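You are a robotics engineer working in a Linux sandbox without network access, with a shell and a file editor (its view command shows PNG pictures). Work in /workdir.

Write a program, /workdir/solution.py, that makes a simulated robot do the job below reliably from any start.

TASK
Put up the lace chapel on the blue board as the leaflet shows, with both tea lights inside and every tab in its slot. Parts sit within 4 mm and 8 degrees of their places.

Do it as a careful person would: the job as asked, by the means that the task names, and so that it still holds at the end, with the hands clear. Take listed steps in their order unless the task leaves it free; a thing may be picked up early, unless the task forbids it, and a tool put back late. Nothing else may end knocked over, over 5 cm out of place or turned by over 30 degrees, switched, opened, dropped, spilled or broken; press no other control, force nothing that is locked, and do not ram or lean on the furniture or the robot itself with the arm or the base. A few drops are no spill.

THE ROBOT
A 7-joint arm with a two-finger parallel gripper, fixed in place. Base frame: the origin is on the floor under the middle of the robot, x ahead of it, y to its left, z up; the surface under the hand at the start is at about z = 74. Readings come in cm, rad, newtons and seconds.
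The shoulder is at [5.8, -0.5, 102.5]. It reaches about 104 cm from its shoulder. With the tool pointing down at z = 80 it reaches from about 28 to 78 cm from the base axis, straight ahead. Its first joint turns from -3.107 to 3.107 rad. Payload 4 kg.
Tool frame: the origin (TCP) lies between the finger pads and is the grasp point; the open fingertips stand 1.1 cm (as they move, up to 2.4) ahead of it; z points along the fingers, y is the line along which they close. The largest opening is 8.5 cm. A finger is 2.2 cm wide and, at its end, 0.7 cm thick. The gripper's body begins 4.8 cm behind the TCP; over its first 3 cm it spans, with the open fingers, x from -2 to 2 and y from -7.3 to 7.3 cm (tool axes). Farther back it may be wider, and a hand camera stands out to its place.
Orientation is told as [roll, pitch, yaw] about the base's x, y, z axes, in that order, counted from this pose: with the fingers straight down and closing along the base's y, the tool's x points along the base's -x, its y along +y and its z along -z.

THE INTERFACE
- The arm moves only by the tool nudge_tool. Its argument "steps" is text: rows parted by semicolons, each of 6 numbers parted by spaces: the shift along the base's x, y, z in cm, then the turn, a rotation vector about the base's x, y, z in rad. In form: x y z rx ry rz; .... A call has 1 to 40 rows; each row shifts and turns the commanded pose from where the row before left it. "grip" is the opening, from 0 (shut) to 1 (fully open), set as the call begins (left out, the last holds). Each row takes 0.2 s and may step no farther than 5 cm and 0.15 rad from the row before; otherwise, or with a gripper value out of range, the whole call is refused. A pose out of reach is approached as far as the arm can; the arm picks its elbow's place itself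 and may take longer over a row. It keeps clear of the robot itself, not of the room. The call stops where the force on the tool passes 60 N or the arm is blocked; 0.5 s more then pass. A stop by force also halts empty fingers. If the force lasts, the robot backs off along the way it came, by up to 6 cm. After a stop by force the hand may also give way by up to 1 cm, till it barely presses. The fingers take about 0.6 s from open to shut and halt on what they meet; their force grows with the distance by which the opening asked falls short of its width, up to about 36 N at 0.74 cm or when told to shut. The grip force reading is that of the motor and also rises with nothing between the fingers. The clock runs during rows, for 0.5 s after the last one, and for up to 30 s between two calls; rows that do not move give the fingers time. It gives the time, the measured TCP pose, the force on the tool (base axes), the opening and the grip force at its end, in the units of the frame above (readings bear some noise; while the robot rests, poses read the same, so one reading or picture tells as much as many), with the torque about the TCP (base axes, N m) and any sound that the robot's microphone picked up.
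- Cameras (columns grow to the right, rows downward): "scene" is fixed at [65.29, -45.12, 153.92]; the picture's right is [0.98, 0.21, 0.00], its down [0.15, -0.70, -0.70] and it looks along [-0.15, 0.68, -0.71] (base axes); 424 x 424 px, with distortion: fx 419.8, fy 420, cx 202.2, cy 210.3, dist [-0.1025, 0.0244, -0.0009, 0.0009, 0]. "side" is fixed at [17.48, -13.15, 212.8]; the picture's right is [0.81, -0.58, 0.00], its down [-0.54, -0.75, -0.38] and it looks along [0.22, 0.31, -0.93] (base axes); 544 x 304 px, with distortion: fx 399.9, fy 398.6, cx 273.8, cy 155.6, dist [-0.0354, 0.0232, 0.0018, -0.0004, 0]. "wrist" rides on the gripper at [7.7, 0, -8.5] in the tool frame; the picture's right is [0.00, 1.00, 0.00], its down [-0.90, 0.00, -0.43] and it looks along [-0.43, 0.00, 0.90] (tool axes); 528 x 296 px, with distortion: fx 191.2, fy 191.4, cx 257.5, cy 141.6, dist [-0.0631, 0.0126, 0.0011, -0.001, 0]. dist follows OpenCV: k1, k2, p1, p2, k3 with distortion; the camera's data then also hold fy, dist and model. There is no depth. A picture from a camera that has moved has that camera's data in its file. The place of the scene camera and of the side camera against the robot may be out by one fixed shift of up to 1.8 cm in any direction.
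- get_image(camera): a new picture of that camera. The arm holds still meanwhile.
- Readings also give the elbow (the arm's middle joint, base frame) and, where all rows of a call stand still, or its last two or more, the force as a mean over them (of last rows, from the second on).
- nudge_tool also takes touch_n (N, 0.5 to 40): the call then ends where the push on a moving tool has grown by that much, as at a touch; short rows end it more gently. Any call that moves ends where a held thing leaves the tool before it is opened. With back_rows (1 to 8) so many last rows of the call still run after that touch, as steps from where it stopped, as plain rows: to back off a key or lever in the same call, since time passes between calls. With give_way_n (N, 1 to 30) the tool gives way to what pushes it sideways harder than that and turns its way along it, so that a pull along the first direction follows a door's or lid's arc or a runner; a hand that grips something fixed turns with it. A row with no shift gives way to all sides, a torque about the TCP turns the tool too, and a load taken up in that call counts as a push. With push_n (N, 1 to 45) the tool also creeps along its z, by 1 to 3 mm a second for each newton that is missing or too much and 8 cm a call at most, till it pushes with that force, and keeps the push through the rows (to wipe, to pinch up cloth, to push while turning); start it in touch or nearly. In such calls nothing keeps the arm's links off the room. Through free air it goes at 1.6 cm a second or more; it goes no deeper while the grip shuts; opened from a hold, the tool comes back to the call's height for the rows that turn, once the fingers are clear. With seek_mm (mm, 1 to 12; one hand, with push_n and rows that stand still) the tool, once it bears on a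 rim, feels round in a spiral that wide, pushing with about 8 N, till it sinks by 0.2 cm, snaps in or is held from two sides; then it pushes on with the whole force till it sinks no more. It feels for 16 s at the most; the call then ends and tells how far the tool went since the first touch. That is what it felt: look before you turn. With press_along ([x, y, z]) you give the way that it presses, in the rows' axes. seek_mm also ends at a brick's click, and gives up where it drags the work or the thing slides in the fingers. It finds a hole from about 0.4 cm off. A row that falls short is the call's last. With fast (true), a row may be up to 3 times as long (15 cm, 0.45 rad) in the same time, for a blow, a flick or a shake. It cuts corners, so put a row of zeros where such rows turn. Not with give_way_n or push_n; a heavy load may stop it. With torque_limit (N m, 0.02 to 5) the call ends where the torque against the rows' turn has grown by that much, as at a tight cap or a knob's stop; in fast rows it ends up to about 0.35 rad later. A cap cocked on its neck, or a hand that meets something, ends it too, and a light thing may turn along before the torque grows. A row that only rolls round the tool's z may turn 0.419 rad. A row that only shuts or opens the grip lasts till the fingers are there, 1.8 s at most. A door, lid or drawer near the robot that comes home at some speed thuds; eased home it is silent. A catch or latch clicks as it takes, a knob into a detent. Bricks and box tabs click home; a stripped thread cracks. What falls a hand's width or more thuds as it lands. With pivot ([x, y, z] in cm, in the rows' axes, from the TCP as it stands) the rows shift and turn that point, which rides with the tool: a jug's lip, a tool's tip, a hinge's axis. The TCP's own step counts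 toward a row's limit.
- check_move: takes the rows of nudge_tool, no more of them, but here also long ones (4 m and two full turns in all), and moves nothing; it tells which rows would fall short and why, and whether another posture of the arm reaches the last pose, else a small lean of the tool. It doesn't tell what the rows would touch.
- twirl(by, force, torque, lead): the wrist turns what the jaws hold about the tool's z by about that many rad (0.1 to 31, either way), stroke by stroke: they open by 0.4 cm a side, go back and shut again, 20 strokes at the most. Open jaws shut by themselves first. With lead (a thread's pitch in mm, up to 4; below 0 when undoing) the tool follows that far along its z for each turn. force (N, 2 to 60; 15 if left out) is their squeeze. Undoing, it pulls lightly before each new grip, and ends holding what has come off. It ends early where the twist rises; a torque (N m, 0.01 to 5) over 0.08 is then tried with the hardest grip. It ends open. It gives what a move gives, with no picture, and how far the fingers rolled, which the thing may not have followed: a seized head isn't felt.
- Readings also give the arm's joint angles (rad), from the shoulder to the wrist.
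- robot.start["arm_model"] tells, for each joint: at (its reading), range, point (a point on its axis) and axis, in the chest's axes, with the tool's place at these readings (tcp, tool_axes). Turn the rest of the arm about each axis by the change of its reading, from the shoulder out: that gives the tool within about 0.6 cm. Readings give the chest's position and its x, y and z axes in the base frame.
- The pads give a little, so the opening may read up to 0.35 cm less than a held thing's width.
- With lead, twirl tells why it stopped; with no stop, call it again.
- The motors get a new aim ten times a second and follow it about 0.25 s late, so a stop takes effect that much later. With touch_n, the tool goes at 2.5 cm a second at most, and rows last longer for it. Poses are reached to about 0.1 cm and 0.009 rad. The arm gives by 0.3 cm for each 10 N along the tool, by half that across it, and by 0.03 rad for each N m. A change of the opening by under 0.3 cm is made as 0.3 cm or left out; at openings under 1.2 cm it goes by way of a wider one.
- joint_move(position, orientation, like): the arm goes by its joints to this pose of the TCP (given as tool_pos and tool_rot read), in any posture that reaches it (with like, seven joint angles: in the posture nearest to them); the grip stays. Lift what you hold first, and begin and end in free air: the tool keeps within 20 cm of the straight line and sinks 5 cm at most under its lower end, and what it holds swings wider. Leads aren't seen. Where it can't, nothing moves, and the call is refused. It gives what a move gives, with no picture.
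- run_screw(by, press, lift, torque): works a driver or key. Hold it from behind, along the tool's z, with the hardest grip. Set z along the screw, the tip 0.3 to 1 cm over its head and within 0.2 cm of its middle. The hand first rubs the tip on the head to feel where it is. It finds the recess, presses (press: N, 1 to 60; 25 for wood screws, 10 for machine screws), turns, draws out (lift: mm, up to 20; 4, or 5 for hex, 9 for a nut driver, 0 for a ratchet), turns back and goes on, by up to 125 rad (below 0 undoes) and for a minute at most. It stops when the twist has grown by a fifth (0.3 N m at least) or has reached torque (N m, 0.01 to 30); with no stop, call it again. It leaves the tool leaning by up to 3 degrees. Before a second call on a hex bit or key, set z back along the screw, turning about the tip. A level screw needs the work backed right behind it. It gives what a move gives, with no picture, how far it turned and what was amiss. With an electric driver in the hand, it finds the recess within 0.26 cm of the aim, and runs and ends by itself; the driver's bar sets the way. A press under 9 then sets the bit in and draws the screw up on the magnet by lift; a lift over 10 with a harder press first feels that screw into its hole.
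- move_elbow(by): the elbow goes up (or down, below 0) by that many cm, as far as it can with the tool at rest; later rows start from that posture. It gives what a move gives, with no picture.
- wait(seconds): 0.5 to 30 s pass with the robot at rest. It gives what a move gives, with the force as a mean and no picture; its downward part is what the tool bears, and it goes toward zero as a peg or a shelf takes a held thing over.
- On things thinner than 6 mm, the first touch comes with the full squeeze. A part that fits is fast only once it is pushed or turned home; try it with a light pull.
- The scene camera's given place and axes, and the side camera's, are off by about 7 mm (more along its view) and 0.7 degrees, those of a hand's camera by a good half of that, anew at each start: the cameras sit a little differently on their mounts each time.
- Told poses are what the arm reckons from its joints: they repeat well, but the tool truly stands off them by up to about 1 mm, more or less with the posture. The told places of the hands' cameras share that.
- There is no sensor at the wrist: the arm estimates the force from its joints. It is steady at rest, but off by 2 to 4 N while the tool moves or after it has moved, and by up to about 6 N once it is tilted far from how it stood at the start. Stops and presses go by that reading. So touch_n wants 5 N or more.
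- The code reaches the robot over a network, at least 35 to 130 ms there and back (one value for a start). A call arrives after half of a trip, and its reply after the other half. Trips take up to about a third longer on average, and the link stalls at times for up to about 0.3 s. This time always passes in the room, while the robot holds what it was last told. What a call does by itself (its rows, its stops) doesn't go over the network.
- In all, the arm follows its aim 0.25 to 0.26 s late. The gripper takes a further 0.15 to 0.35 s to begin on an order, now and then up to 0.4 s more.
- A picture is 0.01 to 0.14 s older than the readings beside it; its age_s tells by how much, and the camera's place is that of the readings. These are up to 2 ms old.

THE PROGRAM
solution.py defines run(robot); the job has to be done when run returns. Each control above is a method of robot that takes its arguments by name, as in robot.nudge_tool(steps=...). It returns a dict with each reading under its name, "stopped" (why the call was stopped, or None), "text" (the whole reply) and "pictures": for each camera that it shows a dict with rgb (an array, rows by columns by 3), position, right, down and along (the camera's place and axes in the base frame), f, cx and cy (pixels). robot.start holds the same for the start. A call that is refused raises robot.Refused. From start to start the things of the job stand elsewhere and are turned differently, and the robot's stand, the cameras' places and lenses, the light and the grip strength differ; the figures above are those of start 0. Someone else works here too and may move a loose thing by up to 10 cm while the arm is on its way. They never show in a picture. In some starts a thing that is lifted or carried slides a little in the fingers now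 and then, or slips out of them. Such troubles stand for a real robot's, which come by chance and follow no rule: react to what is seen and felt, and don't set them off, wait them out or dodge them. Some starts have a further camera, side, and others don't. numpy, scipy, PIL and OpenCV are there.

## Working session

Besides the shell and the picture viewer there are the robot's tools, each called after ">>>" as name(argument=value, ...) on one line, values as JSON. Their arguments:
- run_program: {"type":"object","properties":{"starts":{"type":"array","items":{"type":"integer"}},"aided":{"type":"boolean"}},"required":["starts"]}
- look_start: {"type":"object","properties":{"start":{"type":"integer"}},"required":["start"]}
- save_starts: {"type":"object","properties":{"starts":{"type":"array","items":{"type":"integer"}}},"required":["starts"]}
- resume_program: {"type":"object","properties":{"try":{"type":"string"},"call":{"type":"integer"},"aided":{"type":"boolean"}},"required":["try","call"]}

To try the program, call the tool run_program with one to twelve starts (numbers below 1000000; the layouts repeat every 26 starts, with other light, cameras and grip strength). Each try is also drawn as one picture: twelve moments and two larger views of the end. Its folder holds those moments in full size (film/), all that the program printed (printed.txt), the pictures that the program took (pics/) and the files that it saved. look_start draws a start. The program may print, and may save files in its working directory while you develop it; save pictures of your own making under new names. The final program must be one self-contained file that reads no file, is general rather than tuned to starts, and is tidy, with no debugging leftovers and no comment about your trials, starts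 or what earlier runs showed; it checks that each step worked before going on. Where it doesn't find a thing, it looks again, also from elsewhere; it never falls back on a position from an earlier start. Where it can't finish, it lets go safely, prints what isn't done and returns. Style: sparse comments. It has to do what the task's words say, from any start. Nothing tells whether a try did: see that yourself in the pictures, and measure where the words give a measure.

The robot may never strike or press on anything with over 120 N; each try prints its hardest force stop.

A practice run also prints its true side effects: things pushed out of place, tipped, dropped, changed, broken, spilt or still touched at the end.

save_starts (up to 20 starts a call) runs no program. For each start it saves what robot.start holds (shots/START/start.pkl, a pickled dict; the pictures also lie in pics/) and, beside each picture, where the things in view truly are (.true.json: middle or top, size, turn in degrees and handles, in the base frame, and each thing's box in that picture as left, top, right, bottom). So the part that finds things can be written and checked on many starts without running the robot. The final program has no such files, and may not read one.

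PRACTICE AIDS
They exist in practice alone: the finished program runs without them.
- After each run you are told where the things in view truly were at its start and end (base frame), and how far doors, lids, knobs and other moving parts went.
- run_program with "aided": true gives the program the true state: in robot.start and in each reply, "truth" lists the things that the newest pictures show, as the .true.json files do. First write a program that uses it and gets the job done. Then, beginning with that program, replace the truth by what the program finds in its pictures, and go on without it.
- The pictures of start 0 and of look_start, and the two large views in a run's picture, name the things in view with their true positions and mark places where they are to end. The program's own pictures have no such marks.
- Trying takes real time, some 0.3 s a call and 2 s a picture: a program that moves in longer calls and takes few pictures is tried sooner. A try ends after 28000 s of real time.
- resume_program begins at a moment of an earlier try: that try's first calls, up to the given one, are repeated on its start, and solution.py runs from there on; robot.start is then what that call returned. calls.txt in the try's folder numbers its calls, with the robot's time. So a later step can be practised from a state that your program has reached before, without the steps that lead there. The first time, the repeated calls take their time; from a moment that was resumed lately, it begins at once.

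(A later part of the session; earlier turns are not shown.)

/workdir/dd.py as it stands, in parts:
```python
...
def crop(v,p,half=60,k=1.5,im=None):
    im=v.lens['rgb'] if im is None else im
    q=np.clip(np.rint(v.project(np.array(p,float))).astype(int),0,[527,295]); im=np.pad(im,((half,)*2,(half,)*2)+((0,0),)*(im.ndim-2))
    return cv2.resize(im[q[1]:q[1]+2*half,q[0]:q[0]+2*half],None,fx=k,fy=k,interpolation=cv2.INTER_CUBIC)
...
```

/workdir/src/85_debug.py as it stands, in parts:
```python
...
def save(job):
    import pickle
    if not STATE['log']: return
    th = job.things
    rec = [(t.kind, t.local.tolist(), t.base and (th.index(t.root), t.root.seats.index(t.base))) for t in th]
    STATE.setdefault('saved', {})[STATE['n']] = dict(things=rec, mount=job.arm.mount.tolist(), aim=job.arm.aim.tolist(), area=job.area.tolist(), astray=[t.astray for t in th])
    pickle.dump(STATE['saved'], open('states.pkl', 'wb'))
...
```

```bash
cd /workdir && cat src/30_arm.py src/85_debug.py src/90_wrap.py mk.py fin.py ed.py
```

```text
# ---------------------------------------------------------------- moving

class Arm:
    def __init__(self, robot):
        self.robot, self.mount, self.least_opening = robot, np.eye(4), 0
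        self.take(robot.start)
        self.aim = self.pose

    def take(self, reply):
        self.pose = shift(reply['tool_pos']) @ turn(Rotation.from_euler('xyz', reply['tool_rot']).as_rotvec()) @ DOWN
        self.force, self.opening = np.array(reply['force'], float), reply['grip_width']
        self.angles = np.array(reply['joint angles'])

    def look(self):
        return View(self.robot.get_image(camera='wrist')['pictures']['wrist'], self.opening, self.mount)

    def unwind(self, T):
        """Goes to a pose by the joints, so that the elbow ends up."""
        orientation = Rotation.from_matrix((T @ DOWN)[:3, :3]).as_euler('xyz')
        self.take(self.robot.joint_move(position=T[:3, 3].tolist(), orientation=orientation.tolist(),
                                        like=np.insert(joints(T)[0], 2, 0).tolist()))
        self.aim = self.pose

    @property
    def wound(self):
        """Whether the shoulder or the upper arm has turned far from the usual posture."""
        return max(abs(self.angles[0] - joints(self.pose)[0][0]), abs(self.angles[2])) > PI / 2

    def straighten(self):
        """Rises, and takes the usual posture again."""
        trace('STRAIGHTEN', self.angles)
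        with suppress(Short):
            self.follow(column(self.aim, TABLE + 40))
        for T in (column(self.pose, TABLE + 40)[-1], overview(np.degrees(joints(self.pose)[0][0]), 10)):
            with suppress(self.robot.Refused):
                return self.unwind(T)

    def lift_elbow(self):
        if abs(self.angles[2]) > 0.5:
            self.take(self.robot.move_elbow(by=30))
            self.aim = self.pose

    def follow(self, path, pace=4.5, opening=None, touch=None, free=True):
        """Moves through the poses, by at most `pace` a row; tells whether a touch ended the move."""
        rows = []
        for A, B in zip([self.aim] + path, path):
            step = gap(A, B)
            count = max(1, int(np.ceil(max(norm(step[:3]) / pace, norm(step[3:]) / 0.14))))
            rows += [step / count] * count
        options = {} if opening is None else {'grip': opening / 8.5}
        if touch:
            options['touch_n'] = touch
        for chunk in np.array_split(rows, (len(rows) + 39) // 40):
            steps = '; '.join(' '.join(f'{v:.5f}' for v in row) for row in chunk)
            reply = self.robot.nudge_tool(steps=steps, **options)
            self.take(reply)
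            self.aim, reason = reduce(moved, chunk, self.aim), reply['stopped']
            if 'out of reach' in reply['text'] and away(self.aim, self.pose) > (2.5 if free and not touch else 0.3):
                reason = reason or 'a pose was out of reach'
            if self.least_opening and self.opening < self.least_opening:
                reason = 'the part left the tool'
            if reason:
                self.aim = self.pose
                if 'left the tool' in reason and not self.least_opening:
                    return self.follow(path, pace, opening, touch, free)
                if 'as was asked' in reason:
                    return True
                trouble = Dropped if 'left the tool' in reason else Short if 'out of reach' in reason else Trouble
                raise trouble(reason.split(';')[0])
        error = gap(path[-1], self.pose)
        self.aim = moved(path[-1], error * (0 if not free else 1 if norm(error[:3]) > 0.5 else 0.2))
        return False

    def grip(self, opening):
        self.follow([self.aim] * 3, opening=opening, free=False)

    def steer(self, goal, point):
        """The aim that brings a point of the tool over its place at `goal`, allowing for the arm's present error."""
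        error = carry(self.aim, point) - carry(self.pose, point)
        return shift(np.clip(error, -0.12, 0.12) * [0.8, 0.8, 0]) @ goal

    def press(self, goal, point, beyond=0.35):
        """Sinks in small steps till something bears the tool; gives the height that is left over the goal."""
        rest, height = self.force[2], self.aim[2, 3] - goal[2, 3]
        while height > -beyond:
            height -= 0.2
            self.follow([self.steer(raised(goal, height), point)], free=False)
            lag, push = self.pose[2, 3] - self.aim[2, 3], self.force[2] - rest
            trace('   h %.2f lag %.2f push %.1f err' % (height, lag, push), np.round(carry(self.pose, point) - carry(goal, point), 2)[:2])
            if push > 8 or (push > 3 and lag > 0.2) or lag > 0.35:
                break
        return self.pose[2, 3] - goal[2, 3]


def xyt(T): return np.r_[T[:2, 3], np.degrees(np.arctan2(T[1, 0], T[0, 0]))].round(2)
STATE = dict(n=0, t=0, log=None)
np.set_printoptions(suppress=True, linewidth=200)
def trace(*a):
    if STATE['log']: print('%4d %6.1f' % (STATE['n'], STATE['t']), *a, file=STATE['log'], flush=True)
    elif STATE.get('echo'): print(*a)
def snap(arm, tag):
    arm.robot.get_image(camera='scene' if tag == 'scene' else 'wrist'); trace('snap', tag)
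def hook(job): pass
def keep(job, part, views, centre, hints):
    import pickle, os
    if not STATE['log']: return
    save(job)
    STATE['saved'][STATE['n']]['case'] = dict(part=job.things.index(part), centre=centre, hints=hints, views=[v.lens['n'] for v in views])
    STATE.setdefault('cases', {})[STATE['n']] = STATE['saved'][STATE['n']]
    pickle.dump(STATE['cases'], open('cases.pkl', 'wb'))
    for v in views:
        name = 'view%d.pkl' % v.lens['n']
        if not os.path.exists(name) and len(STATE['cases']) < 25:
            pickle.dump({**v.lens, 'rgb': cv2.imencode('.webp', np.asarray(v.lens['rgb'], np.uint8), [cv2.IMWRITE_WEBP_QUALITY, 101])[1]}, open(name, 'wb'))
def save(job):
    import pickle
    if not STATE['log']: return
    th = job.things
    rec = [(t.kind, t.local.tolist(), t.base and (th.index(t.root), t.root.seats.index(t.base))) for t in th]
    STATE.setdefault('saved', {})[STATE['n']] = dict(things=rec, mount=job.arm.mount.tolist(), aim=job.arm.aim.tolist(), area=job.area.tolist(), astray=[t.astray for t in th])
    pickle.dump(STATE['saved'], open('states.pkl', 'wb'))
def restore(job, d):
    job.things = th = [Thing(k, np.array(l)) for k, l, b in d['things']]
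    for t, (k, l, b) in zip(th, d['things']):
        if b: t.base = th[b[0]].seats[b[1]]
        if k == 'board': job.board = t
    job.mark_area()
    for t, a in zip(th, d.get('astray', [])): t.astray = a
    job.arm.mount, job.arm.aim = np.array(d['mount']), np.array(d['aim'])
class Spy:
    def __init__(s, r): s.r = r; s.start = r.start; s.Refused = r.Refused; s.calls = []
    def __getattr__(s, name):
        def f(**k):
            out = getattr(s.r, name)(**k); STATE['n'] += 1; STATE['t'] = out.get('time_s', STATE['t'])
            STATE['opening'] = out.get('grip_width', STATE.get('opening'))
            for p in (out.get('pictures') or {}).values(): p['n'], p['opening'] = STATE['n'], STATE['opening']
            s.calls.append((STATE['n'], name, k, {a: b for a, b in out.items() if a != 'pictures'}))
            odd = {a: b for a, b in out.items() if 'sound' in a or 'reach' in a or (a == 'stopped' and b)}
            if odd: trace('!!', odd)
            return out
        return f
_run = run
def run(robot):
    import pickle
    STATE['log'] = open('log.txt', 'w'); spy = Spy(robot)
    try: _run(spy)
    finally: pickle.dump(spy.calls, open('calls.pkl', 'wb'))
import sys,glob,pickle
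s=''.join(open(f).read() for f in sorted(glob.glob('src/*.py')))
a=[x for x in sys.argv[1:] if not x.endswith('.py')]
if a:
    st=pickle.load(open(f'runs/{a[0]}/states.pkl','rb')); n=int(a[1])
    s+=f"\nSTATE['n']={n}\nJob.survey=lambda job: restore(job,{st[n]!r})\n"
for x in sys.argv[1:]:
    if x.endswith('.py'): s+=open(x).read()
compile(s,'s','exec'); open('solution.py','w').write(s)
import glob,re,ast,sys
s=''.join(open(f).read() for f in sorted(glob.glob('src/[1-4]*.py')))
out=[l for l in s.split('\n') if not re.match(r'\s*(if .*: )?(trace|snap|save|hook|keep)\(',l)]
s='\n'.join(out).rstrip()+'\n'
tree=ast.parse(s)
names=[n.id for n in ast.walk(tree) if isinstance(n,ast.Name) and isinstance(n.ctx,ast.Load)]+[n.attr for n in ast.walk(tree) if isinstance(n,ast.Attribute)]
for n in ast.walk(tree):
    if isinstance(n,(ast.FunctionDef,ast.ClassDef)) and n.name not in names and n.name not in('run','__init__'): print('unused def',n.name)
    if isinstance(n,ast.alias) and (n.asname or n.name) not in names: print('unused import',n.name)
    if isinstance(n,ast.FunctionDef):
        used={m.id for m in ast.walk(n) if isinstance(m,ast.Name) and isinstance(m.ctx,ast.Load)}
        for m in ast.walk(n):
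            k=m.id if isinstance(m,ast.Name) and isinstance(m.ctx,ast.Store) else m.arg if isinstance(m,ast.arg) else None
            if k and k not in used and k not in('_','self'): print('unused',k,'in',n.name)
for i,l in enumerate(s.split('\n')):
    if len(l)>120: print('long',i+1,len(l),l.strip()[:60])
    if re.search(r'\b(xyt|trace|snap|hook|STATE)\b',l): print('debug',i+1,l)
open(sys.argv[1] if len(sys.argv)>1 else 'solution.py','w').write(s); print(len(out),'lines')
import glob
def rep(old,new,count=1):
    hits=[f for f in sorted(glob.glob('/workdir/src/*.py')) if old in open(f).read()]
    assert len(hits)==1,(hits,old)
    s=open(hits[0]).read(); assert count==0 or s.count(old)==count,(s.count(old),old)
    open(hits[0],'w').write(s.replace(old,new))
def between(a,b,new):
    hits=[f for f in sorted(glob.glob('/workdir/src/*.py')) if a in open(f).read()]
    assert len(hits)==1,(hits,a)
    s=open(hits[0]).read(); i=s.index(a); j=s.index(b,i+1) if b else len(s)
    open(hits[0],'w').write(s[:i]+new+s[j:])
```

```bash
cd /workdir && sed -n 470,992p src/40_job.py
```

```text
    def go_over(self, goal, above=0, opening=None):
        """Crosses to a pose over the goal, once more if the arm winds itself up on the way; gives the way down."""
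        down = None
        with suppress(Short):
            down = self.cross(goal, above)
        if not down or self.arm.wound:
            self.arm.straighten()
            down = self.cross(goal, above)
        if opening is not None and abs(opening - self.arm.opening) > 0.2:
            self.arm.grip(opening)
        return down

    def descend(self, down, height):
        """Follows a way down to a height over its end."""
        end = column(down[-1], down[-1][2, 3] + height)[-1]
        self.arm.follow([T for T in down if end[2, 3] + 0.5 < T[2, 3] < self.arm.aim[2, 3]] + [end])

    def survey(self):
        arm, views, calibrated = self.arm, [], False
        for stations in OVERVIEWS:
            views += self.look_round(stations)
            missing = self.identify(views, [self.board] * calibrated)
            if self.board and not calibrated:
                calibrated = any(self.calibrate() for _ in range(3))
                for view in views:
                    view.pose = view.told @ arm.mount
                missing = self.identify(views, [self.board] * calibrated)
            if calibrated and not missing:
                break
        else:
            raise Trouble('not found: ' + ', '.join(missing or ["the board's slots"]))
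        for rack in [thing for thing in self.things if thing.seats and thing is not self.board]:
            self.inspect(rack, views)
        self.mark_area()
        self.first_views = views
        for kind in HEIGHT:
            mark_evidence(views, kind, self.things)

    def mark_area(self):
        """Notes the stretch of table on which the things of the job stand."""
        near = [thing for thing in self.things
                if thing.kind != 'leaflet' or norm(thing.pose[:3, 3] - self.board.pose[:3, 3]) < 40]
        points = clouds(near)[:, :2]
        self.area = points[ConvexHull(points).vertices]

    def look_round(self, stations):
        views = []
        self.arm.follow(column(self.arm.aim, TABLE + 38), opening=0)
        for station in stations:
            with suppress(self.arm.robot.Refused):
                self.arm.unwind(overview(*station))
                views.append(self.arm.look())
        return views

    def look_at(self, point, count, distance=26):
        views = []
        for station in viewpoints(point, clouds(self.things), count, distance):
            with suppress(Trouble):
                self.go_over(station)
                views.append(self.arm.look())
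        return views

    def identify(self, views, known=()):
        """Finds everything in the views; gives the kinds that are missing."""
        self.things = [*known] + [Thing('leaflet', T) for score, T in detect(views, 'leaflet', (45, 0), 90, 4)
                                  if score > 0.38 and unit(T[:2, 3]) @ T[:2, 1] > 0.4]
        missing = []
        for kind, count, least in WANTED[len(known):]:
            found = detect(views, kind, (40, 0), 85, count + 4)
            trace(kind, [(round(score, 2), xyt(T).tolist()) for score, T in found if self.vacant(T[:3, 3])][:count + 1])
            found = [T for score, T in found if score > least and self.vacant(T[:3, 3]) and norm(T[:2, 3]) < 105]
            missing += [kind] * (len(found) < count)
            self.things += [Thing(kind, refine(views, kind, T).pose) for T in found[:count]]
        self.board = next((thing for thing in self.things if thing.kind == 'board'), None)
        self.things += [Thing(seat.kind, np.eye(4), seat) for rack in self.things if rack is not self.board
                        for seat in rack.seats]
        trace([(t.kind, xyt(t.pose).tolist()) for t in self.things if not t.base])
        return missing

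    def inspect(self, rack, views):
        """Settles a rack's place, and which end is which, from close by."""
        near = self.look_at(rack.pose[:3, 3] + 4 * Z, 4, 32)
        for view in near:
            view.hide([carry(thing.pose, hull(thing.kind)) for thing in self.things if thing.kind in ('roof', 'spire')])
        T = detect(near or views, rack.kind, rack.pose[:2, 3], 12)[0][1]
        fit = refine(near or views, rack.kind, T)
        trace('inspect', rack.kind, xyt(inv(rack.pose) @ T), xyt(fit.pose), np.round(fit[1:], 2))
        rack.local = fit.pose

    def vacant(self, point, but=None):
        for thing in self.things:
            if thing is not but and not thing.base:
                local, body = carry(inv(thing.pose), point)[:2], cloud(thing.kind)[:, :2]
                if (local > body.min(0) - 1).all() and (local < body.max(0) + 1).all():
                    return False
        return True

    def calibrate(self):
        """Measures the camera's mount against the board; tells whether that worked."""
        views, board, points = [], self.board, clouds(self.things)
        stations = [(0, 24, 0), (0, 11, -2.1), (0, 11, -1), (-7, 16, -0.5), (0, 11, 0), (7, 16, 0.5), (0, 11, 1),
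                    (0, 11, 2.1)]
        for x, height, spin in stations:
            spot = carry(board.pose, [x, 0, height])
            T = shift(spot) @ turn((np.arctan2(spot[1], spot[0] - SHOULDER[0]) + PI + spin) * Z) @ DOWN
            T = next((U for U in column(T, TABLE + 36) if clearance(U, 1.3, points)[0] > 2.5), None)
            if T is not None:
                path = swing(self.arm.aim, T, self.arm.angles[4:]) + [T]
                self.arm.follow(path if clearance(path, 1.3, points).min() > 2.5 else self.go_over(T))
                self.arm.lift_elbow()
                views.append(self.arm.look())
        T = detect(views, 'board', board.pose[:2, 3], 12)[0][1]
        fits = [calibrate(views, U, self.empty_slots(board)) for U in T @ symmetries('board')]
        share, mount, board.local = max(fits, key=itemgetter(0))
        trace('mount', gap(np.eye(4), mount).round(4), xyt(board.pose), 'shares', [round(float(f[0]), 2) for f in fits], len(views))
        if share > 0.55:
            self.arm.mount = mount
        return share > 0.55

    def screens(self, thing):
        """The bodies that may hide a thing's edges."""
        screens = [carry(other.pose, hull(other.kind)) for other in self.things if other is not thing
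                   and other.kind in (HEIGHT if thing.kind in PLATES else ('roof', 'spire'))]
        if self.held:
            body = hull(self.held.kind)
            screens.append(carry(self.arm.pose @ self.hold, np.r_[body, body - 1.5 * Z]))
        return screens

    def sight(self, thing, views, focus=None, support=0):
        """Updates a thing's pose from the views, also if it has been moved; tells whether it was seen."""
        if not views:
            return False
        kind, slots, old = thing.kind, self.empty_slots(thing), thing.pose
        for view in views:
            view.hide(self.screens(thing))
        fit = refine(views, kind, old, slots, focus, (0.35, 0.25), 0.3)
        trace('sight', kind, 'n %d support %.1f share %.2f' % fit[1:], xyt(fit.pose), 'moved', xyt(inv(old) @ fit.pose))
        if fit.share < 0.65 or fit.count < 10:
            guesses = [old] + [min(T @ symmetries(kind), key=lambda U: norm(gap(old, U)[3:]))
                               for score, T in detect(views, kind, old[:2, 3], 12, 3, old[2, 3])
                               if score > 0.2 and (kind in PLATES or thing.base or self.vacant(T[:3, 3], thing))]
            others = [refine(views, kind, T, slots, focus) for T in guesses]
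            trace('   others', [(xyt(f.pose).tolist(), np.round(f[1:], 2).tolist()) for f in others])
            fit = max([fit] + [other for other in others if other.support > 2.5 and other.count > fit.count + 3],
                      key=lambda option: option.count * option.share)
        if fit.share < 0.5 / len(views) ** 0.2 or fit.count < 10 or fit.support < support - 0.01:
            return False
        thing.local = inv(thing.base.pose) @ fit.pose if thing.base else fit.pose
        return True

    def locate(self, thing):
        """Finds a thing from where the hand is, or else from elsewhere."""
        if self.sight(thing, [self.arm.look()]):
            return
        here, points, views = self.arm.aim, clouds(self.things), []
        stations = [here @ shift(side * 9 * Y) for side in (1, -1)] + viewpoints(thing.pose[:3, 3], points, 5, 38)
        for station in stations:
            if strain(station) < 0 and self.room_along([station], points) > 2.5:
                trace('ELSEWHERE')
                self.go_over(station)
                views = views[-3:] * (not self.held) + [self.arm.look()]
                if self.sight(thing, views, support=2.5):
                    return
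        thing.astray = thing.kind not in PLATES
        raise Trouble(f'the {thing.kind} is not to be seen')

    def reach(self, thing, local, above, opening=None):
        """Brings the hand over a pose that rides on a thing, which may be moved meanwhile; gives the way down."""
        for _ in range(4):
            goal = thing.pose @ local
            hover = self.go_over(goal, above, opening)[0]
            self.locate(thing)
            if away(goal, thing.pose @ local) < 1.5:
                if away(hover, self.arm.aim) > 1:
                    hover = self.go_over(thing.pose @ local, above)[0]
                return column(thing.pose @ local, hover[2, 3])[::-1]
            trace('MOVED', thing.kind, gap(goal, thing.pose @ local).round(2))
            if not self.held:
                break
        raise Trouble(f'the {thing.kind} was moved')

    def pick(self, part, grip):
        arm, root = self.arm, part.root if part.kind in PANELS else part
        down = self.reach(root, inv(root.pose) @ part.pose @ grip.pose, 9, grip.opening)
        hover = HEIGHT[part.kind] - grip.pose[2, 3] + 3.8
        self.descend(down, hover)
        seen = self.sight(root, [arm.look()], (inv(root.pose) @ part.pose)[:3, 3])
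        goal = part.pose @ grip.pose
        if away(goal, down[-1]) > 1 or root is part and not seen:
            raise Trouble(f'the {root.kind} was moved')
        self.seize(part, grip, column(goal, goal[2, 3] + hover)[::-1])
        if root is not part and self.came_along(root, part.base.local[:3, 3]):
            if self.lower(goal, self.hold[:3, 3], TAB + 0.45, 0.2) < 0.8:
                self.let_go(part.pose)
                raise Trouble(f'the {part.kind} sticks in its rack')

    def came_along(self, rack, spot):
        """Whether a rack has left the table with the panel that was drawn from it at this spot."""
        view = self.arm.look()
        view.hide(self.screens(rack))
        fit = refine([view], rack.kind, rack.pose, self.empty_slots(rack), spot, prior=0.1)
        trace('ALONG', rack.kind, np.round(fit[1:], 2), xyt(inv(rack.pose) @ fit.pose), self.arm.force)
        return fit.share < 0.2

    def seize(self, part, grip, way):
        """Shuts the fingers on a part at the end of the way, and lifts it."""
        arm = self.arm
        arm.follow(way[:1])
        part.astray = True
        blocked = arm.follow(way[1:], touch=8) and away(way[-1], arm.pose) > 0.3
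        scooped, openings = scooping(grip), closing(part.kind, grip.width)
        for opening in [] if blocked else openings:
            arm.grip(opening)
        if not blocked and scooped:
            trace('jam', arm.opening, arm.force)
            way = [shift(gap(way[-1] @ inv(grip.pose), part.pose)[:3] + 1.5 * Z) @ way[-1]]
            arm.follow(way, pace=0.6, free=False)
        trace('gripped', arm.opening, gap(way[-1], arm.pose).round(3), arm.force, 'q', arm.angles)
        least = max(openings[-1] + 0.1, 0.7 * grip.width - 0.1)
        if not least < arm.opening < 1.08 * grip.width + 0.15:
            arm.grip(grip.opening)
            arm.follow(way[:1], pace=1.5)
            raise Trouble(f'the fingers did not get the {part.kind}')
        if part.kind in ('roof', 'spire') and not grip.run:
            self.sight(part, [arm.look()])
        slack = gap(np.eye(4), inv(arm.pose) @ part.pose @ grip.pose @ grip.onset) * (not scooped)
        self.hold = moved(np.eye(4), slack * (1 if part.kind == 'spire' else [1, 0, 1, 0, 1, 0])) @ inv(grip.pose)
        self.held, self.grip, arm.least_opening = part, grip, least
        self.things.remove(part)
        arm.follow([raised(arm.aim, LIFT)], pace=0.6, free=False)
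        hook(self)

    def lower(self, goal, point, free, beyond):
        """Lowers the held part till it bears, with care from `free` over the goal on; gives the height that is left."""
        arm = self.arm
        if arm.follow([raised(goal, free)], pace=0.3, touch=5):
            arm.follow([raised(arm.aim, 0.4)])
        return arm.press(goal, point, beyond)

    def insert(self, seat, twist):
        """Puts the held panel's tab into a slot, feeling round for it if need be; tells whether it surely went home."""
        arm, plate = self.arm, seat.base

        def tool(along=0.0, across=0.0, height=0.0):
            return seat.pose @ shift([along, across, height]) @ twist @ inv(self.hold)

        foot, spots, felt = (self.hold @ inv(twist))[:3, 3], offsets(self.grip), []
        aside, slid = 0.35 + abs(np.array(spots)[:, 1]).max(), 0
        self.descend(self.reach(plate, inv(plate.pose) @ tool(0, 0, TAB), 5), 4)
        self.sight(plate, [arm.look()], seat.local[:3, 3])
        arm.follow([tool(0, 0, TAB + 4)])
        left = self.lower(tool(), foot, TAB + 0.45, 0.35)
        trace('TRY', seat.kind, 0, 0, 'left %.2f' % left)
        while left > 0.7:
            if not spots:
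                raise Trouble(f'the {seat.kind} does not go into its slot')
            if len(felt) % 6 == 0:
                # The deck beside the slot tells how far the panel has slid in the fingers.
                arm.follow([raised(arm.aim, TAB + 0.7)], pace=0.5, free=False)
                self.sight(plate, [arm.look()], seat.local[:3, 3])
                arm.follow([tool(0, aside, left + TAB + 0.4)])
                excess = arm.press(tool(0, aside, TAB), foot, 1.0)
                trace('SLID %.2f' % excess)
                self.hold, slid = inv(tool(0, 0, excess)) @ seat.pose @ twist, slid + excess
            along, across = spots.pop(0)
            arm.follow([raised(arm.aim, tool(0, 0, TAB + 0.3)[2, 3] - arm.aim[2, 3])], pace=0.5, free=False)
            arm.follow([tool(along, across, TAB + 0.45)], free=False)
            left = arm.press(tool(along, across), foot)
            felt.append((left, across))
            trace('TRY', seat.kind, round(along, 2), round(across, 2), 'left %.2f' % left)
            if len(felt) == 5 and slid > 0.2:
                # A panel that slides may also turn, which takes its tab along the slot.
                spots = [(side * far, min(felt)[1]) for far in np.arange(0.2, 0.9, 0.12) for side in (1, -1)] + spots
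        return left < 0.25 or not felt

    def set_down(self, place, twist):
        arm, plate = self.arm, place.base
        if plate:
            self.descend(self.reach(plate, place.local @ twist @ inv(self.hold), 6), 3)
            self.sight(plate, [arm.look()], place.local[:3, 3])
        else:
            self.descend(self.go_over(place.pose @ twist @ inv(self.hold), 6), 3)
        goal = place.pose @ twist @ inv(self.hold)
        arm.follow([raised(goal, 3)])
        self.lower(goal, self.hold[:3, 3], *((1.3, 0.2) if self.held.kind in PANELS else (0.7, 1.5)))
        trace('SET', place.kind, 'left %.2f' % (arm.pose[2, 3] - goal[2, 3]))

    def let_go(self, pose):
        """Opens the fingers and draws them clear; the part is taken to be at this pose."""
        arm, part, grip = self.arm, self.held, self.grip
        part.base, part.local, self.held, arm.least_opening = None, pose, None, 0
        self.things.append(part)
        with suppress(Trouble):
            arm.follow([raised(arm.aim, max(0, arm.pose[2, 3] - arm.aim[2, 3]))], free=False)
        with suppress(Trouble):
            arm.grip(loosened(grip.width, grip.opening))
            if part.kind == 'roof' and 0.2 < pose[2, 2] < 0.6:
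                # The loose fingers tip a roof that stands on one eave over its balance.
                arm.follow([shift(-2.5 * pose[:3, 2]) @ arm.aim], pace=0.5, free=False)
            clear = arm.aim @ shift(-grip.run * Z)
            arm.follow(column(clear, clear[2, 3] + 6 - grip.run), pace=1.5)

    def put(self, place, twist):
        """Takes the held part to a place; it counts as seated there once that has been felt or seen."""
        part = self.held
        sure = (self.insert if place.kind in PANELS else self.set_down)(place, twist)
        self.let_go(place.pose @ twist)
        if self.grip.run:
            return
        if part.kind not in PANELS:
            views = [self.arm.look()]
            if part.kind != 'tea light':
                views += self.look_at(carry(part.pose, middle(part.kind)), 5)
            self.sight(self.board, views, place.local[:3, 3])
            sure = self.gauge(part, views)
        part.astray = not (sure and self.settle(part))

    def gauge(self, part, views):
        """Measures a loose part's pose, for roof and spire also the tilt; tells whether the part was seen."""
        part.base, part.local = None, part.pose
        seen = self.sight(part, views)
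        if seen and part.kind != 'tea light':
            part.local = refine(views, part.kind, part.pose, prior=0.1, free=ANY).pose
        return seen

    def settle(self, part):
        """Notes the seat that a part is in, if any; tells whether it stands as the usual grasps expect it."""
        kind, T = part.kind, part.pose
        tolerance = (0.22, 0.05) if kind in PANELS else (0.3, 0.065 if kind == 'spire' else 0.09)
        for seat in free_seats(self.things, [kind]):
            twist, error = seat_error(seat, T)
            if norm(error[:3]) < 2: trace('CHECK', kind, error[:3].round(2), np.degrees(error[3:]).round(1))
            if (norm(error.reshape(2, 3), axis=1) < tolerance).all():
                part.base, part.local = seat, twist if kind in PANELS else inv(seat.pose) @ T
                return True
        if kind in PANELS or T[2, 2] < 0.95 or abs(T[2, 3] - TABLE) > 0.3:
            return False
        part.local = flat(*T[:2, 3], np.arctan2(T[1, 0], T[0, 0]), TABLE)
        return True

    def search_for(self, part):
        """Finds a part anew, however it may lie; a faint sighting counts once other views bear it out."""
        kind, views, sightings = part.kind, [], []
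        part.base, part.local = None, part.pose
        others = [thing for thing in self.things if thing is not part]
        start = centre = carry(part.pose, middle(kind))
        for distance, stations in zip((26, 31, 23, 28, 34), OVERVIEWS * 3):
            views = views[-8:] + self.look_at(centre, 8, distance) or self.look_round(stations)
            for thing in others:
                if not thing.base and thing.kind in (*PLATES, 'roof', 'spire') and away(thing.pose, shift(centre)) < 25:
                    self.sight(thing, views, support=5)
            keep(self, part, views, centre, [part.pose] + sightings)
            score, T = find_fallen(views, self.first_views, kind, others, centre, 18, [part.pose] + sightings)
            trace('FOUND %.2f' % score, repr((kind, T.round(3).tolist())))
            if score > 1.1 or score > 0.7 and any(apart(kind, T, other) < 1 for other in sightings):
                part.local = grounded(kind, T, others)
                if norm((carry(T, middle(kind)) - centre)[:2]) < 8:
                    return
            elif score <= 0.7:
                T, views = find_fallen(self.look_round(stations), self.first_views, kind, others, start, 50)[1], []
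            sightings += [T] * bool(views)
            centre = carry(T, middle(kind))
        raise Lost(f'the {kind} is not to be found')

    def bare_spot(self):
        """The roomiest place on the table that is in easy reach."""
        grid = np.array([(x, y, TABLE) for x in range(0, 90, 2) for y in range(-80, 80, 2)])
        room = np.minimum(KDTree(clouds(self.things)[:, :2]).query(grid[:, :2])[0], -outside(self.area, grid[:, :2]))
        ease = room.clip(None, 9) - 0.15 * abs(norm((grid - SHOULDER)[:, :2], axis=1) - 50)
        return shift(grid[ease.argmax()])

    def rests(self, kind, things):
        """Where a part can be left, each place with the cost of ending there."""
        rests = [(seat, 0 if seat.base is self.board else 4) for seat in free_seats(self.things, [kind])]
        if kind in PANELS:
            return rests + [(place, np.inf) for place in overhangs(kind, things)]
        spot = self.bare_spot()
        for tilt, value in TABLE_RESTS[kind]:
            T = raised(turn(tilt * X), -carry(turn(tilt * X), cloud(kind))[:, 2].min())
            rests += [(Thing('table', spot @ turn(yaw * Z) @ T), value) for yaw in np.arange(8) * PI / 4]
        return rests

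    def slide(self, part, stroke):
        arm = self.arm
        self.descend(self.go_over(stroke[0], 5, 0), 3)
        if lies_flat(part):
            height = self.lower(stroke[0], tip_length(0) * Z, 0.8, 0.5)
            if height < 1:
                arm.follow([raised(T, height - 0.15) for T in stroke], pace=0.5, touch=12, free=False)
        elif not arm.follow(stroke[:1], touch=6) or away(stroke[0], arm.pose) < 0.3:
            arm.follow(stroke[1:], touch=6)
        trace('slid', gap(stroke[-1], arm.pose).round(2), arm.force)
        arm.follow(column(arm.aim, arm.aim[2, 3] + 5), pace=1.5)

    def rescue(self, part, shunned, limit):
        """Finds a stray part and, unless it stands properly, retrieves it."""
        self.search_for(part)
        part.astray = not self.settle(part)
        return not part.astray or self.retrieve(part, shunned, limit)

    def retrieve(self, part, shunned, limit):
        """Takes a part one move nearer to a seat, in any grip, unless that costs more than the limit."""
        save(self)
        others = [thing for thing in self.things if thing is not part]
        grip, place, twist = plan_rescue(part, self.rests(part.kind, others), others, shunned)
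        cost, *stroke = plan_slide(part, others, self.area, shunned) if grip.cost > 50 else [np.inf]
        if min(grip.cost, cost + 25) > limit:
            return False
        if cost + 25 < grip.cost:
            trace('PUSH', cost, lies_flat(part), gap(stroke[0], stroke[-1]).round(2), stroke[0][:3, 2].round(2))
            shunned.append(stroke[-1])
            part.astray = True
            self.slide(part, stroke)
            return True
        shunned.append(part.pose @ grip.pose)
        goal = part.pose @ grip.pose @ grip.onset
        way = [goal @ shift(-grip.run * Z), goal]
        self.descend(self.go_over(way[0], 3, grip.opening), 0)
        self.seize(part, grip, way)
        snap(self.arm, 'lifted')
        self.put(place, twist)
        return True

    def give_up_load(self, dropped):
        """Empties the hand after a mishap: a part that is still held goes back to where it was taken."""
        arm, part = self.arm, self.held
        if not dropped:
            with suppress(Trouble):
                goal = part.pose @ inv(self.hold)
                self.descend(self.go_over(goal, 6), 4)
                self.lower(goal, self.hold[:3, 3], TAB + 0.45, 0.35)
        T = arm.pose @ self.hold
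        self.let_go(raised(T, min(0, TABLE + DECK - carry(T, hull(part.kind))[:, 2].min())))

    def transfer(self, parts, shunned, limit):
        """Takes one of the parts from where it stands ready to the board, unless that costs more than the limit
        or would hem in a stray part."""
        litter = clouds([thing for thing in self.things if thing.astray])
        seats = [seat for seat in free_seats(self.things, {part.kind for part in parts})
                 if seat.base is self.board and (norm((litter - seat.pose[:3, 3])[:, :2], axis=1) > 7).all()]
        if not seats:
            return False
        part, grip, seat, twist = plan(parts, seats, [thing for thing in self.things if thing not in parts])
        trace('==', part.kind, xyt(part.pose), 'to', xyt(seat.local), 'grasp', grip.pose[:3, 3].round(1), 'lean %.0f cost %.1f' % (np.degrees(np.arccos(min(1, -grip.pose[2, 2]))), grip.cost))
        if grip.cost > limit:
            return False
        if strain(raised(part.pose @ grip.pose, LIFT)) > 0.7:
            self.search_for(part)
            part.astray = not self.settle(part)
            return self.retrieve(part, shunned, min(limit, CRAMPED))
        self.pick(part, grip)
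        self.put(seat, twist)
        return True

    def complete(self, kinds):
        """Does one step of the leaflet: stray parts first, easy moves before cramped ones."""
        shunned, mishaps = [], 0
        for _ in range(50):
            strays = [thing for thing in self.things if thing.astray]
            ready = [thing for thing in self.things
                     if thing.kind in kinds and thing.root is not self.board and not thing.astray]
            if not strays and not ready:
                return
            save(self)
            try:
                if not any(any(self.rescue(part, shunned, limit) for part in strays)
                           or ready and self.transfer(ready, shunned, limit - 25 if strays else np.inf)
                           for limit in (EASY, CRAMPED)):
                    break
            except Trouble as trouble:
                trace('TROUBLE', trouble, xyt(self.arm.pose), self.arm.pose[2, 3])
                if self.held:
                    self.give_up_load(isinstance(trouble, Dropped))
                mishaps += 3 if isinstance(trouble, Lost) else 1
                if mishaps >= 12:
                    raise
        raise Trouble(f'the hand cannot get the {(strays + ready)[0].kind} to its place')

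    def review(self):
        """Looks whether the parts that a knock could shift are still in their places; tells whether all are."""
        views = self.look_at(carry(self.board.pose, 7 * Z), 7, 30)
        self.sight(self.board, views)
        for kind in ('fence', 'fir'):
            odd = find_fallen(views, self.first_views, kind, self.things, self.board.pose[:3, 3])[1]
            spare = overlap(views, kind, odd) > 0.3
            trace('spare', kind, '%.2f' % overlap(views, kind, odd))
            mark_evidence(views, kind, [thing for thing in self.things if thing.kind != kind])
            for part in [thing for thing in self.things if thing.kind == kind]:
                part.astray = absent(views, part) or spare and away(*[odd, part.pose] @ shift(middle(kind))) < 8
        for part in [thing for thing in self.things if thing.kind in ('roof', 'spire')]:
            part.astray = not (self.gauge(part, views) and self.settle(part))
        return not any(thing.astray for thing in self.things)

    def build(self):
        for kinds in STEPS:
            self.complete(kinds)
        repairs = 0
        while not self.review() and repairs < 3:
            self.complete(HEIGHT)
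            repairs += 1

    def finish(self):
        """Empties the hand, takes it clear and tells what is not done."""
        with suppress(Trouble, self.arm.robot.Refused):
            if self.held:
                self.give_up_load(False)
            self.arm.follow(column(self.arm.aim, TABLE + 34))
        snap(self.arm, 'end')
        done = [thing.kind for thing in self.things if thing.root is self.board and not thing.astray]
        left = Counter(kind for kind, *_ in SEATS['board']) - Counter(done)
        missing = ', '.join(f'{count} x {kind}' for kind, count in left.items())
        print(f'Not in place: {missing}' if missing else 'The chapel is up.')


def run(robot):
    job = Job(robot)
    try:
        job.survey()
        job.build()
    except (Trouble, robot.Refused) as trouble:
        print('Stopped:', trouble)
    job.finish()
```

```bash
cd /workdir && sed -n 1,297p src/20_vision.py; ls x/
```

```text
# ---------------------------------------------------------------- seeing

FINGER_TINT = (1.04, 1, 0.96)


def ramp(value, low, high):
    return np.clip((value - low) / (high - low), 0, 1)


def grown(mask, size=3):
    return cv2.dilate(mask, np.ones((size, size), np.uint8))


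def balanced(rgb, fingers):
    """The picture, scaled so that the commonest grey reads 1; the black fingers tell its tint roughly."""
    smooth = cv2.blur(rgb, (5, 5))
    black = smooth[fingers & (smooth.mean(-1) < 50)].sum(0) + 1
    pixels = smooth[::3, ::3].reshape(-1, 3)
    pixels = pixels[pixels.mean(1) >= min(55, pixels.mean())]
    tints, level = pixels / (pixels.mean(1, keepdims=True) + 1e-3), pixels.mean() + 1
    tint = 1 + 0.65 * (black / black.mean() - FINGER_TINT)
    for radius in (0.14, 0.1, 0.07, 0.05):
        near = norm(tints - tint, axis=1) < radius
        if near.sum() > 200:
            tint, level = np.median(tints[near], 0), np.median(pixels[near].mean(1))
    return (rgb / tint / level).astype(np.float32)


class View:
    def __init__(self, picture, opening, mount):
        self.lens = picture
        self.told = shift(picture['position'])
        axes = np.array([picture['right'], picture['down'], picture['along']], float).T
        self.told[:3, :3] = Rotation.from_matrix(axes).as_matrix()
        self.pose = self.told @ mount
        tool = self.told @ inv(LENS)
        fingers = [carry(tool, body * [1, side, 1]) for body in finger_solids(opening) for side in (1, -1)]
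        self.hidden = self.fingers = grown(self.draw(fingers), 9) > 0
        self.decks = self.draw([])
        r, g, b = np.moveaxis(balanced(np.asarray(picture['rgb'], np.float32), self.fingers), -1, 0)
        total = r + g + b + 0.1
        light, warm, rosy = total / 3, (r - b) / total, (r - g) / total
        yellow = ramp(warm, 0.07, 0.11) * ramp(rosy, 0.01, 0.03) * ramp(rosy, 0.2, 0.15)
        plain = ramp(abs(rosy), 0.05, 0.035) * ramp(warm, -0.06, -0.04)
        self.layers = {
            'r': r, 'g': g, 'b': b, 'light': light,
            'blue': ramp(warm, -0.05, -0.09), 'red': ramp(rosy - 2 * abs(g - b) / total, 0.04, 0.25),
            'green': ramp(rosy, -0.06, -0.12) * ramp((g - b) / total, 0.04, 0.1),
            'yellow': yellow, 'gold': yellow * ramp(warm, 0.21, 0.27),
            'pale': plain * ramp(warm, 0.13, 0.1) * ramp(light, 1.15, 1.55),
            'grey': plain * ramp(warm, 0.06, 0.03) * ramp(light, 1.45, 1.2) * ramp(light, 0.35, 0.5)}
        self.layers['red'] = cv2.morphologyEx(self.layers['red'], cv2.MORPH_CLOSE, np.ones((5, 5), np.uint8))

    def hide(self, bodies):
        self.hidden = self.fingers | (grown(self.draw(bodies)) > 0)

    def sunk(self, points):
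        """Which of the points lie behind one of the decks that have been marked in this view."""
        low = points[..., 2] < TABLE + DECK - 0.1
        low[low] = self.read(self.decks, points[low]) > 0.5
        return low

    def project(self, points):
        local = (points - self.pose[:3, 3]) @ self.pose[:3, :3]
        x, y = np.moveaxis(np.clip(local[..., :2] / np.maximum(local[..., 2:], 1e-3), -3, 3), -1, 0)
        lens = self.lens
        k1, k2, p1, p2, k3 = lens.get('dist', [0] * 5)
        rr = np.minimum(x * x + y * y, 4)
        gain = 1 + rr * (k1 + rr * (k2 + rr * k3))
        u = x * gain + 2 * p1 * x * y + p2 * (rr + 2 * x * x)
        v = y * gain + 2 * p2 * x * y + p1 * (rr + 2 * y * y)
        return np.stack([u * lens['f'] + lens['cx'], v * lens.get('fy', lens['f']) + lens['cy']], -1)

    def draw(self, bodies):
        mask = np.zeros(np.shape(self.lens['rgb'])[:2], np.uint8)
        for body in bodies:
            cv2.fillConvexPoly(mask, cv2.convexHull(np.rint(self.project(body) * 8).astype(np.int32)), 1, shift=3)
        return mask

    def read(self, layer, points):
        """A layer's values where these points show; nan outside the picture and behind the fingers."""
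        uv = self.project(points)
        image = np.where(self.hidden, np.nan, self.layers[layer]) if isinstance(layer, str) else layer.astype(float)
        return ndimage.map_coordinates(image, [uv[..., 1], uv[..., 0]], order=1, cval=np.nan)


@lru_cache(None)
def template(kind):
    """Groups of (layer, weight, points) that tell how a thing looks."""
    if kind in PLATES:
        x, y = PLATES[kind]
        colour = 'blue' if kind == 'board' else 'yellow'
        ring = [dotted(rectangle(x + d, y + d, DECK), 2.5)[0] for d in (-0.6, -2.5, 1.2)]
        groups = [(colour, 0.7, ring[0]), (colour, 0.3, ring[1]), (colour, -0.7, ring[2])]
        for name, layer, z in (('fence', 'gold', 3.2), ('fir', 'green', 4.5)):
            spots = [(sx, d, z) for k, sx, _, _ in SEATS[kind] if k == name and kind != 'board' for d in (-0.7, 0.7)]
            if spots:
                groups += [(layer, 0.3, np.array(spots)), (layer, -0.3, np.array(spots) * [-1, 1, 1])]
        return groups
    if kind == 'leaflet':
        def frame(x, y):
            return on_leaflet(np.array([(a * x, b * y, 0) for a, b in product(np.linspace(-1, 1, 9), repeat=2)
                                        if max(abs(a), abs(b)) == 1]))
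        return [('pale', 1, frame(19.8, 14.2)), ('pale', -0.7, frame(22, 16.4))]
    if kind == 'tea light':
        return [('pale', 0.7, circle(1.25, 1.8, 8)), ('pale', -0.7, circle(2.9, 1.8, 12)),
                ('grey', 0.3, circle(3.2, 1.8, 12))]
    if kind == 'roof':
        inner = np.r_[dotted(rectangle(5.9, 4.3, 0.6), 3)[0], dotted(rectangle(5.9, 0.9, 4), 4)[0]]
        outer = np.r_[dotted(rectangle(7.3, 5.6, 0.6), 3)[0], rectangle(7.3, 3, 4)]
    else:
        inner = np.r_[dotted(rectangle(2.9, 2.9, 0.6), 2)[0], rectangle(1.2, 1.2, 4)]
        outer = np.r_[dotted(rectangle(4.2, 4.2, 0.6), 2)[0], dotted(rectangle(3.3, 3.3, 4), 3.3)[0]]
    return [('red', 1, inner), ('red', -0.8, outer)]


def search(views, groups, centre, span, cell, yaws, z=TABLE):
    """Matches a template all over a square; gives the best score, its yaw and the place of every cell."""
    pad = int(max(norm(points[:, :2], axis=1).max() for _, _, points in groups) / cell) + 2
    n = int(span / cell)
    grid = np.stack(np.meshgrid(*[np.arange(-n - pad, n + pad + 1) * cell] * 2, [0.0], indexing='ij'), -1)[:, :, 0]
    grid = grid + [centre[0], centre[1], z]

    @lru_cache(None)
    def plane(layer, height):
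        values = np.array([view.read(layer, grid + height * Z) for view in views])
        mean = (np.nansum(values, 0) + 0.003) / (np.isfinite(values).sum(0) + 0.01)
        return mean.astype(np.float32)

    scores = np.zeros((len(yaws), 2 * n + 1, 2 * n + 1), np.float32)
    for score, yaw in zip(scores, yaws):
        for layer, weight, points in groups:
            cells = np.rint(carry(turn(yaw * Z), points)[:, :2] / cell).astype(int) + pad
            score += weight / len(points) * sum(plane(layer, round(height, 1))[i:i + 2 * n + 1, j:j + 2 * n + 1]
                                                for (i, j), height in zip(cells, points[:, 2]))
    return scores.max(0), np.asarray(yaws)[scores.argmax(0)], grid[pad:-pad, pad:-pad]


def detect(views, kind, centre, span, count=1, z=TABLE):
    """The best few (score, pose) of a kind of thing in a square."""
    period = {'tea light': 0.01, 'spire': PI / 2, 'roof': PI, 'board': PI}.get(kind, 2 * PI)
    cell = 0.5 if kind in ('tea light', 'spire') else 1
    scores, yaws, grid = search(views, template(kind), centre, span, cell, np.arange(0, period, 0.07), z)
    found = []
    for _ in range(count):
        best = np.unravel_index(scores.argmax(), scores.shape)
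        scores[norm(grid - grid[best], axis=-1) < (30 if kind == 'leaflet' else 3)] = -1
        fine, yaw, place = search(views, template(kind), grid[best], 1.5, cell / 3,
                                  yaws[best] + np.linspace(-0.06, 0.06, 7), z)
        best = np.unravel_index(fine.argmax(), fine.shape)
        found.append((float(fine[best]), flat(*place[best][:2], yaw[best], z)))
    return sorted(found, key=lambda item: -item[0])


class Marks:
    """Points of a thing's edges, and the rays along which one view saw them."""

    def __init__(self, view, points, tangents, seen, visible, good, weight=1.0):
        good = good & visible
        self.view, self.points, self.tangents, self.expected = view, points[good], tangents[good], tangents[visible]
        self.rays = unit(carry(inv(view.pose), seen[good]))
        self.weights = np.full(good.sum(), weight)

    def misfit(self, T, camera=None):
        camera = inv(T) @ (self.view.pose if camera is None else camera)
        normals = unit(np.cross(self.rays @ camera[:3, :3].T, self.tangents))
        return ((self.points - camera[:3, 3]) * normals).sum(1)


def profiles(view, layer, points, tangents, across, offsets, length=0.3):
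    grid = (points[:, None, None] + across[:, None, None] * offsets[:, None, None]
            + tangents[:, None, None] * np.linspace(-length, length, 5)[:, None])
    return view.read(layer, grid).mean(-1)


def edge_marks(view, T, points, tangents, across, reach, layer, gate, weight=1.0):
    """Finds where a layer falls most steeply on the way out across each edge point."""
    spots, along, across = carry(T, points), tangents @ T[:3, :3].T, across @ T[:3, :3].T
    offsets = np.arange(-reach - 0.3, reach + 0.31, 0.04)
    values = profiles(view, layer, spots, along, across, offsets, 0.2)
    whole = np.isfinite(values).all(1)
    values = np.nan_to_num(values)
    fall = -ndimage.gaussian_filter1d(values, 1.5, order=1, mode='nearest')
    rows, k = np.arange(len(points)), fall[:, 7:-7].argmax(1) + 7
    before, peak, after = fall[rows, k - 1], fall[rows, k], fall[rows, k + 1]
    offset = offsets[k] + 0.02 * np.clip((after - before) / (2 * peak - before - after + 1e-9), -1, 1)
    seen = spots + across * offset[:, None]
    good = ((peak >= np.maximum(before, after)) & (values[rows, k + 6] < 0.85 * values[rows, k - 6])
            & (view.read(view.layers[gate], seen - 0.35 * across) > 0.5))
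    return Marks(view, points, tangents, seen, whole, good, weight)


def slot_marks(view, T, seats, reach, layer='b', gate='blue'):
    """Finds the middle lines of a plate's empty slots."""
    lines = [dotted(carry(seat.local, [(side * PANELS[seat.kind][0][0], 0, TAB) for side in (-1, 1)]), 0.6, False, 0.5)
             for seat in seats]
    points, tangents = map(np.concatenate, zip(*lines))
    spots, along = carry(T, points), tangents @ T[:3, :3].T
    across = np.cross(along, Z)
    offsets = np.linspace(-reach - 0.3, reach + 0.3, 45)
    values = profiles(view, layer, spots, along, across, offsets)
    dark = np.nan_to_num(1 - values / (np.linspace(values[:, :3].mean(1), values[:, -3:].mean(1), 45).T + 1e-6))
    depth = dark.max(1)
    weights = np.clip(dark - 0.3 * depth[:, None], 1e-9, None)
    seen = spots + across * (weights @ offsets / weights.sum(1))[:, None]
    sides = profiles(view, gate, spots, along, across, offsets[[0, -1]])
    return Marks(view, points, tangents, seen, np.isfinite(values).all(1), (depth > 0.25) & (sides > 0.5).all(1))


def slot_end_marks(view, T, seats, reach, layer, gate):
    points = np.array([carry(seat.local, (side * (PANELS[seat.kind][0][0] + PLAY), 0, TAB))
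                       for seat in seats for side in (-1, 1)])
    inward = np.array([-side * seat.local[:3, 0] for seat in seats for side in (-1, 1)])
    return edge_marks(view, T, points, np.cross(Z, inward), inward, reach, layer, gate)


def silhouette(view, T, kind):
    """Points of a part's silhouette, with the direction along it and the way out at each."""
    bodies = pieces(kind)
    hulls = [body[cv2.convexHull(view.project(carry(T, body)).astype(np.float32), returnPoints=False)[:, 0]]
             for body in bodies]
    points, tangents = map(np.concatenate, zip(*[dotted(corners, 0.6, trim=0.3) for corners in hulls]))
    across = unit(np.cross(tangents, points - (inv(T) @ view.pose)[:3, 3]))
    rim = view.read(view.draw([carry(T, body) for body in bodies]), carry(T, points + 0.3 * across)) < 0.5
    return points[rim], tangents[rim], across[rim]


def find_marks(view, kind, T, reach, slots=()):
    if kind in ('roof', 'spire'):
        return [edge_marks(view, T, *silhouette(view, T, kind), reach, 'red', 'red')]
    if kind in PANELS or kind == 'tea light' and T[2, 2] < 0.98:
        return [rim_marks(view, T, kind, reach)]
    if kind == 'tea light':
        outward = circle(1, 0, 32)
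        return [edge_marks(view, T, circle(1.8, 1.8, 32), np.cross(Z, outward), outward, reach, 'r', 'light')]
    points, tangents = dotted(rectangle(*PLATES[kind], DECK), 0.7, trim=0.6)
    colours = ('b', 'blue') if kind == 'board' else ('r', 'yellow')
    marks = [edge_marks(view, T, points, tangents, np.cross(tangents, Z), reach, *colours, 0.3)]
    return marks + [find(view, T, slots, min(reach, 0.6), *colours) for find in (slot_marks, slot_end_marks) if slots]


def spread(tangents):
    return tangents[:, :2].T @ tangents[:, :2]


Fit = namedtuple('Fit', 'pose count support share')
LEVEL, ANY = (0, 1, 5), range(6)  # the ways in which a pose may change


def refine(views, kind, T, slots=(), focus=None, reaches=(0.9, 0.5, 0.25), prior=0.01, free=LEVEL):
    """Fits a thing's pose to its edges. Tells how many edge points agree, how many of them
    in the least sure direction, and what share that is of those in sight."""
    free = np.eye(6)[[i for i in free if (kind, i) != ('tea light', 5)]]
    x, stiffness = np.zeros(len(free)), prior * np.diag(free @ np.repeat([1, 150 if kind in PLATES else 5], 3))

    def pose(x):
        return T @ moved(np.eye(4), x @ free)

    def misfit(x):
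        U = pose(x)
        return np.concatenate([m.misfit(U) for m in marks])

    for reach in reaches:
        marks = [m for view in views for m in find_marks(view, kind, pose(x), reach, slots)]
        weights = np.concatenate([m.weights if focus is None else m.weights / (1 + norm(m.points - focus, axis=1) / 6)
                                  for m in marks])
        for scale in np.geomspace(reach, reach / 4, 5):
            error = misfit(x)
            trust = weights / np.sqrt(1 + (error / scale) ** 4)
            slope = np.array([(misfit(x + 1e-4 * e) - error) / 1e-4 * trust for e in np.eye(len(x))])
            x -= np.linalg.solve(slope @ slope.T + stiffness, slope @ (error * trust) + stiffness @ x)
    agree = np.concatenate([m.tangents for m in marks])[abs(misfit(x)) < 0.6 * reach]
    expected = spread(np.concatenate([m.expected for m in marks]))
    share = eigvalsh(spread(agree) + np.eye(2), expected + np.eye(2))[0]
    return Fit(pose(x), len(agree), eigvalsh(spread(agree))[0], share)


def calibrate(views, T, slots):
    """Fits the camera's error on its mount, and the board's pose, to views of the board's slots.
    Also tells what share of the slots' points agree with the result."""
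    x = np.zeros(9)

    def mount(x):
        return shift(x[3:6]) @ turn(x[6:])

    for reaches in ((1.5, 0.9, 0.5, 0.25), (0.5, 0.25), (0.25,)):
        marks = []
        for view in views:
            view.pose = view.told @ mount(x)
            seen = refine([view], 'board', T @ flat(*x[:3]), slots, reaches=reaches, free=(0, 1, 2, 5)).pose
            marks += find_marks(view, 'board', seen, 0.25, slots)[1:]
        fit = least_squares(lambda x: np.concatenate([m.misfit(T @ flat(*x[:3]), m.view.told @ mount(x)) for m in marks]
                                                     + [x[3:6] / 20, x[6:] * 2]), x, loss='soft_l1', f_scale=0.03)
        x = fit.x
    return (abs(fit.fun) < 0.05).sum() / (50 + sum(len(m.expected) for m in marks)), mount(x), T @ flat(*x[:3])
c564.py
cock.py
drag.py
drops.py
firfir.py
here.py
lay.py
layout.py
lean.py
lift.py
pinch.py
rescue.py
roofonly.py
side.py
slip.py
soft.py
spire.py
steep.py
survey.py
tea.py
truth.py
unw.py
```

```bash
cd /workdir && rm -f v/a.png && python3 - <<'E'
import json, numpy as np
from PIL import Image, ImageDraw
ks=[136,138,143,146,148,158,209,259,297,983,1009,1011,1020,1068,1139]
im=Image.new('RGB',(1584,296*5))
for i,k in enumerate(ks):
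    p='keep/pics664/%03d_wrist'%k
    a=Image.open(p+'.png').convert('RGB').crop((132,40,396,188)).resize((528,296),Image.LANCZOS); ImageDraw.Draw(a).text((3,3),str(k),fill='yellow'); im.paste(a,(528*(i%3),296*(i//3)))
im.save('v/a.png')
E
```

```text
(no output)
```

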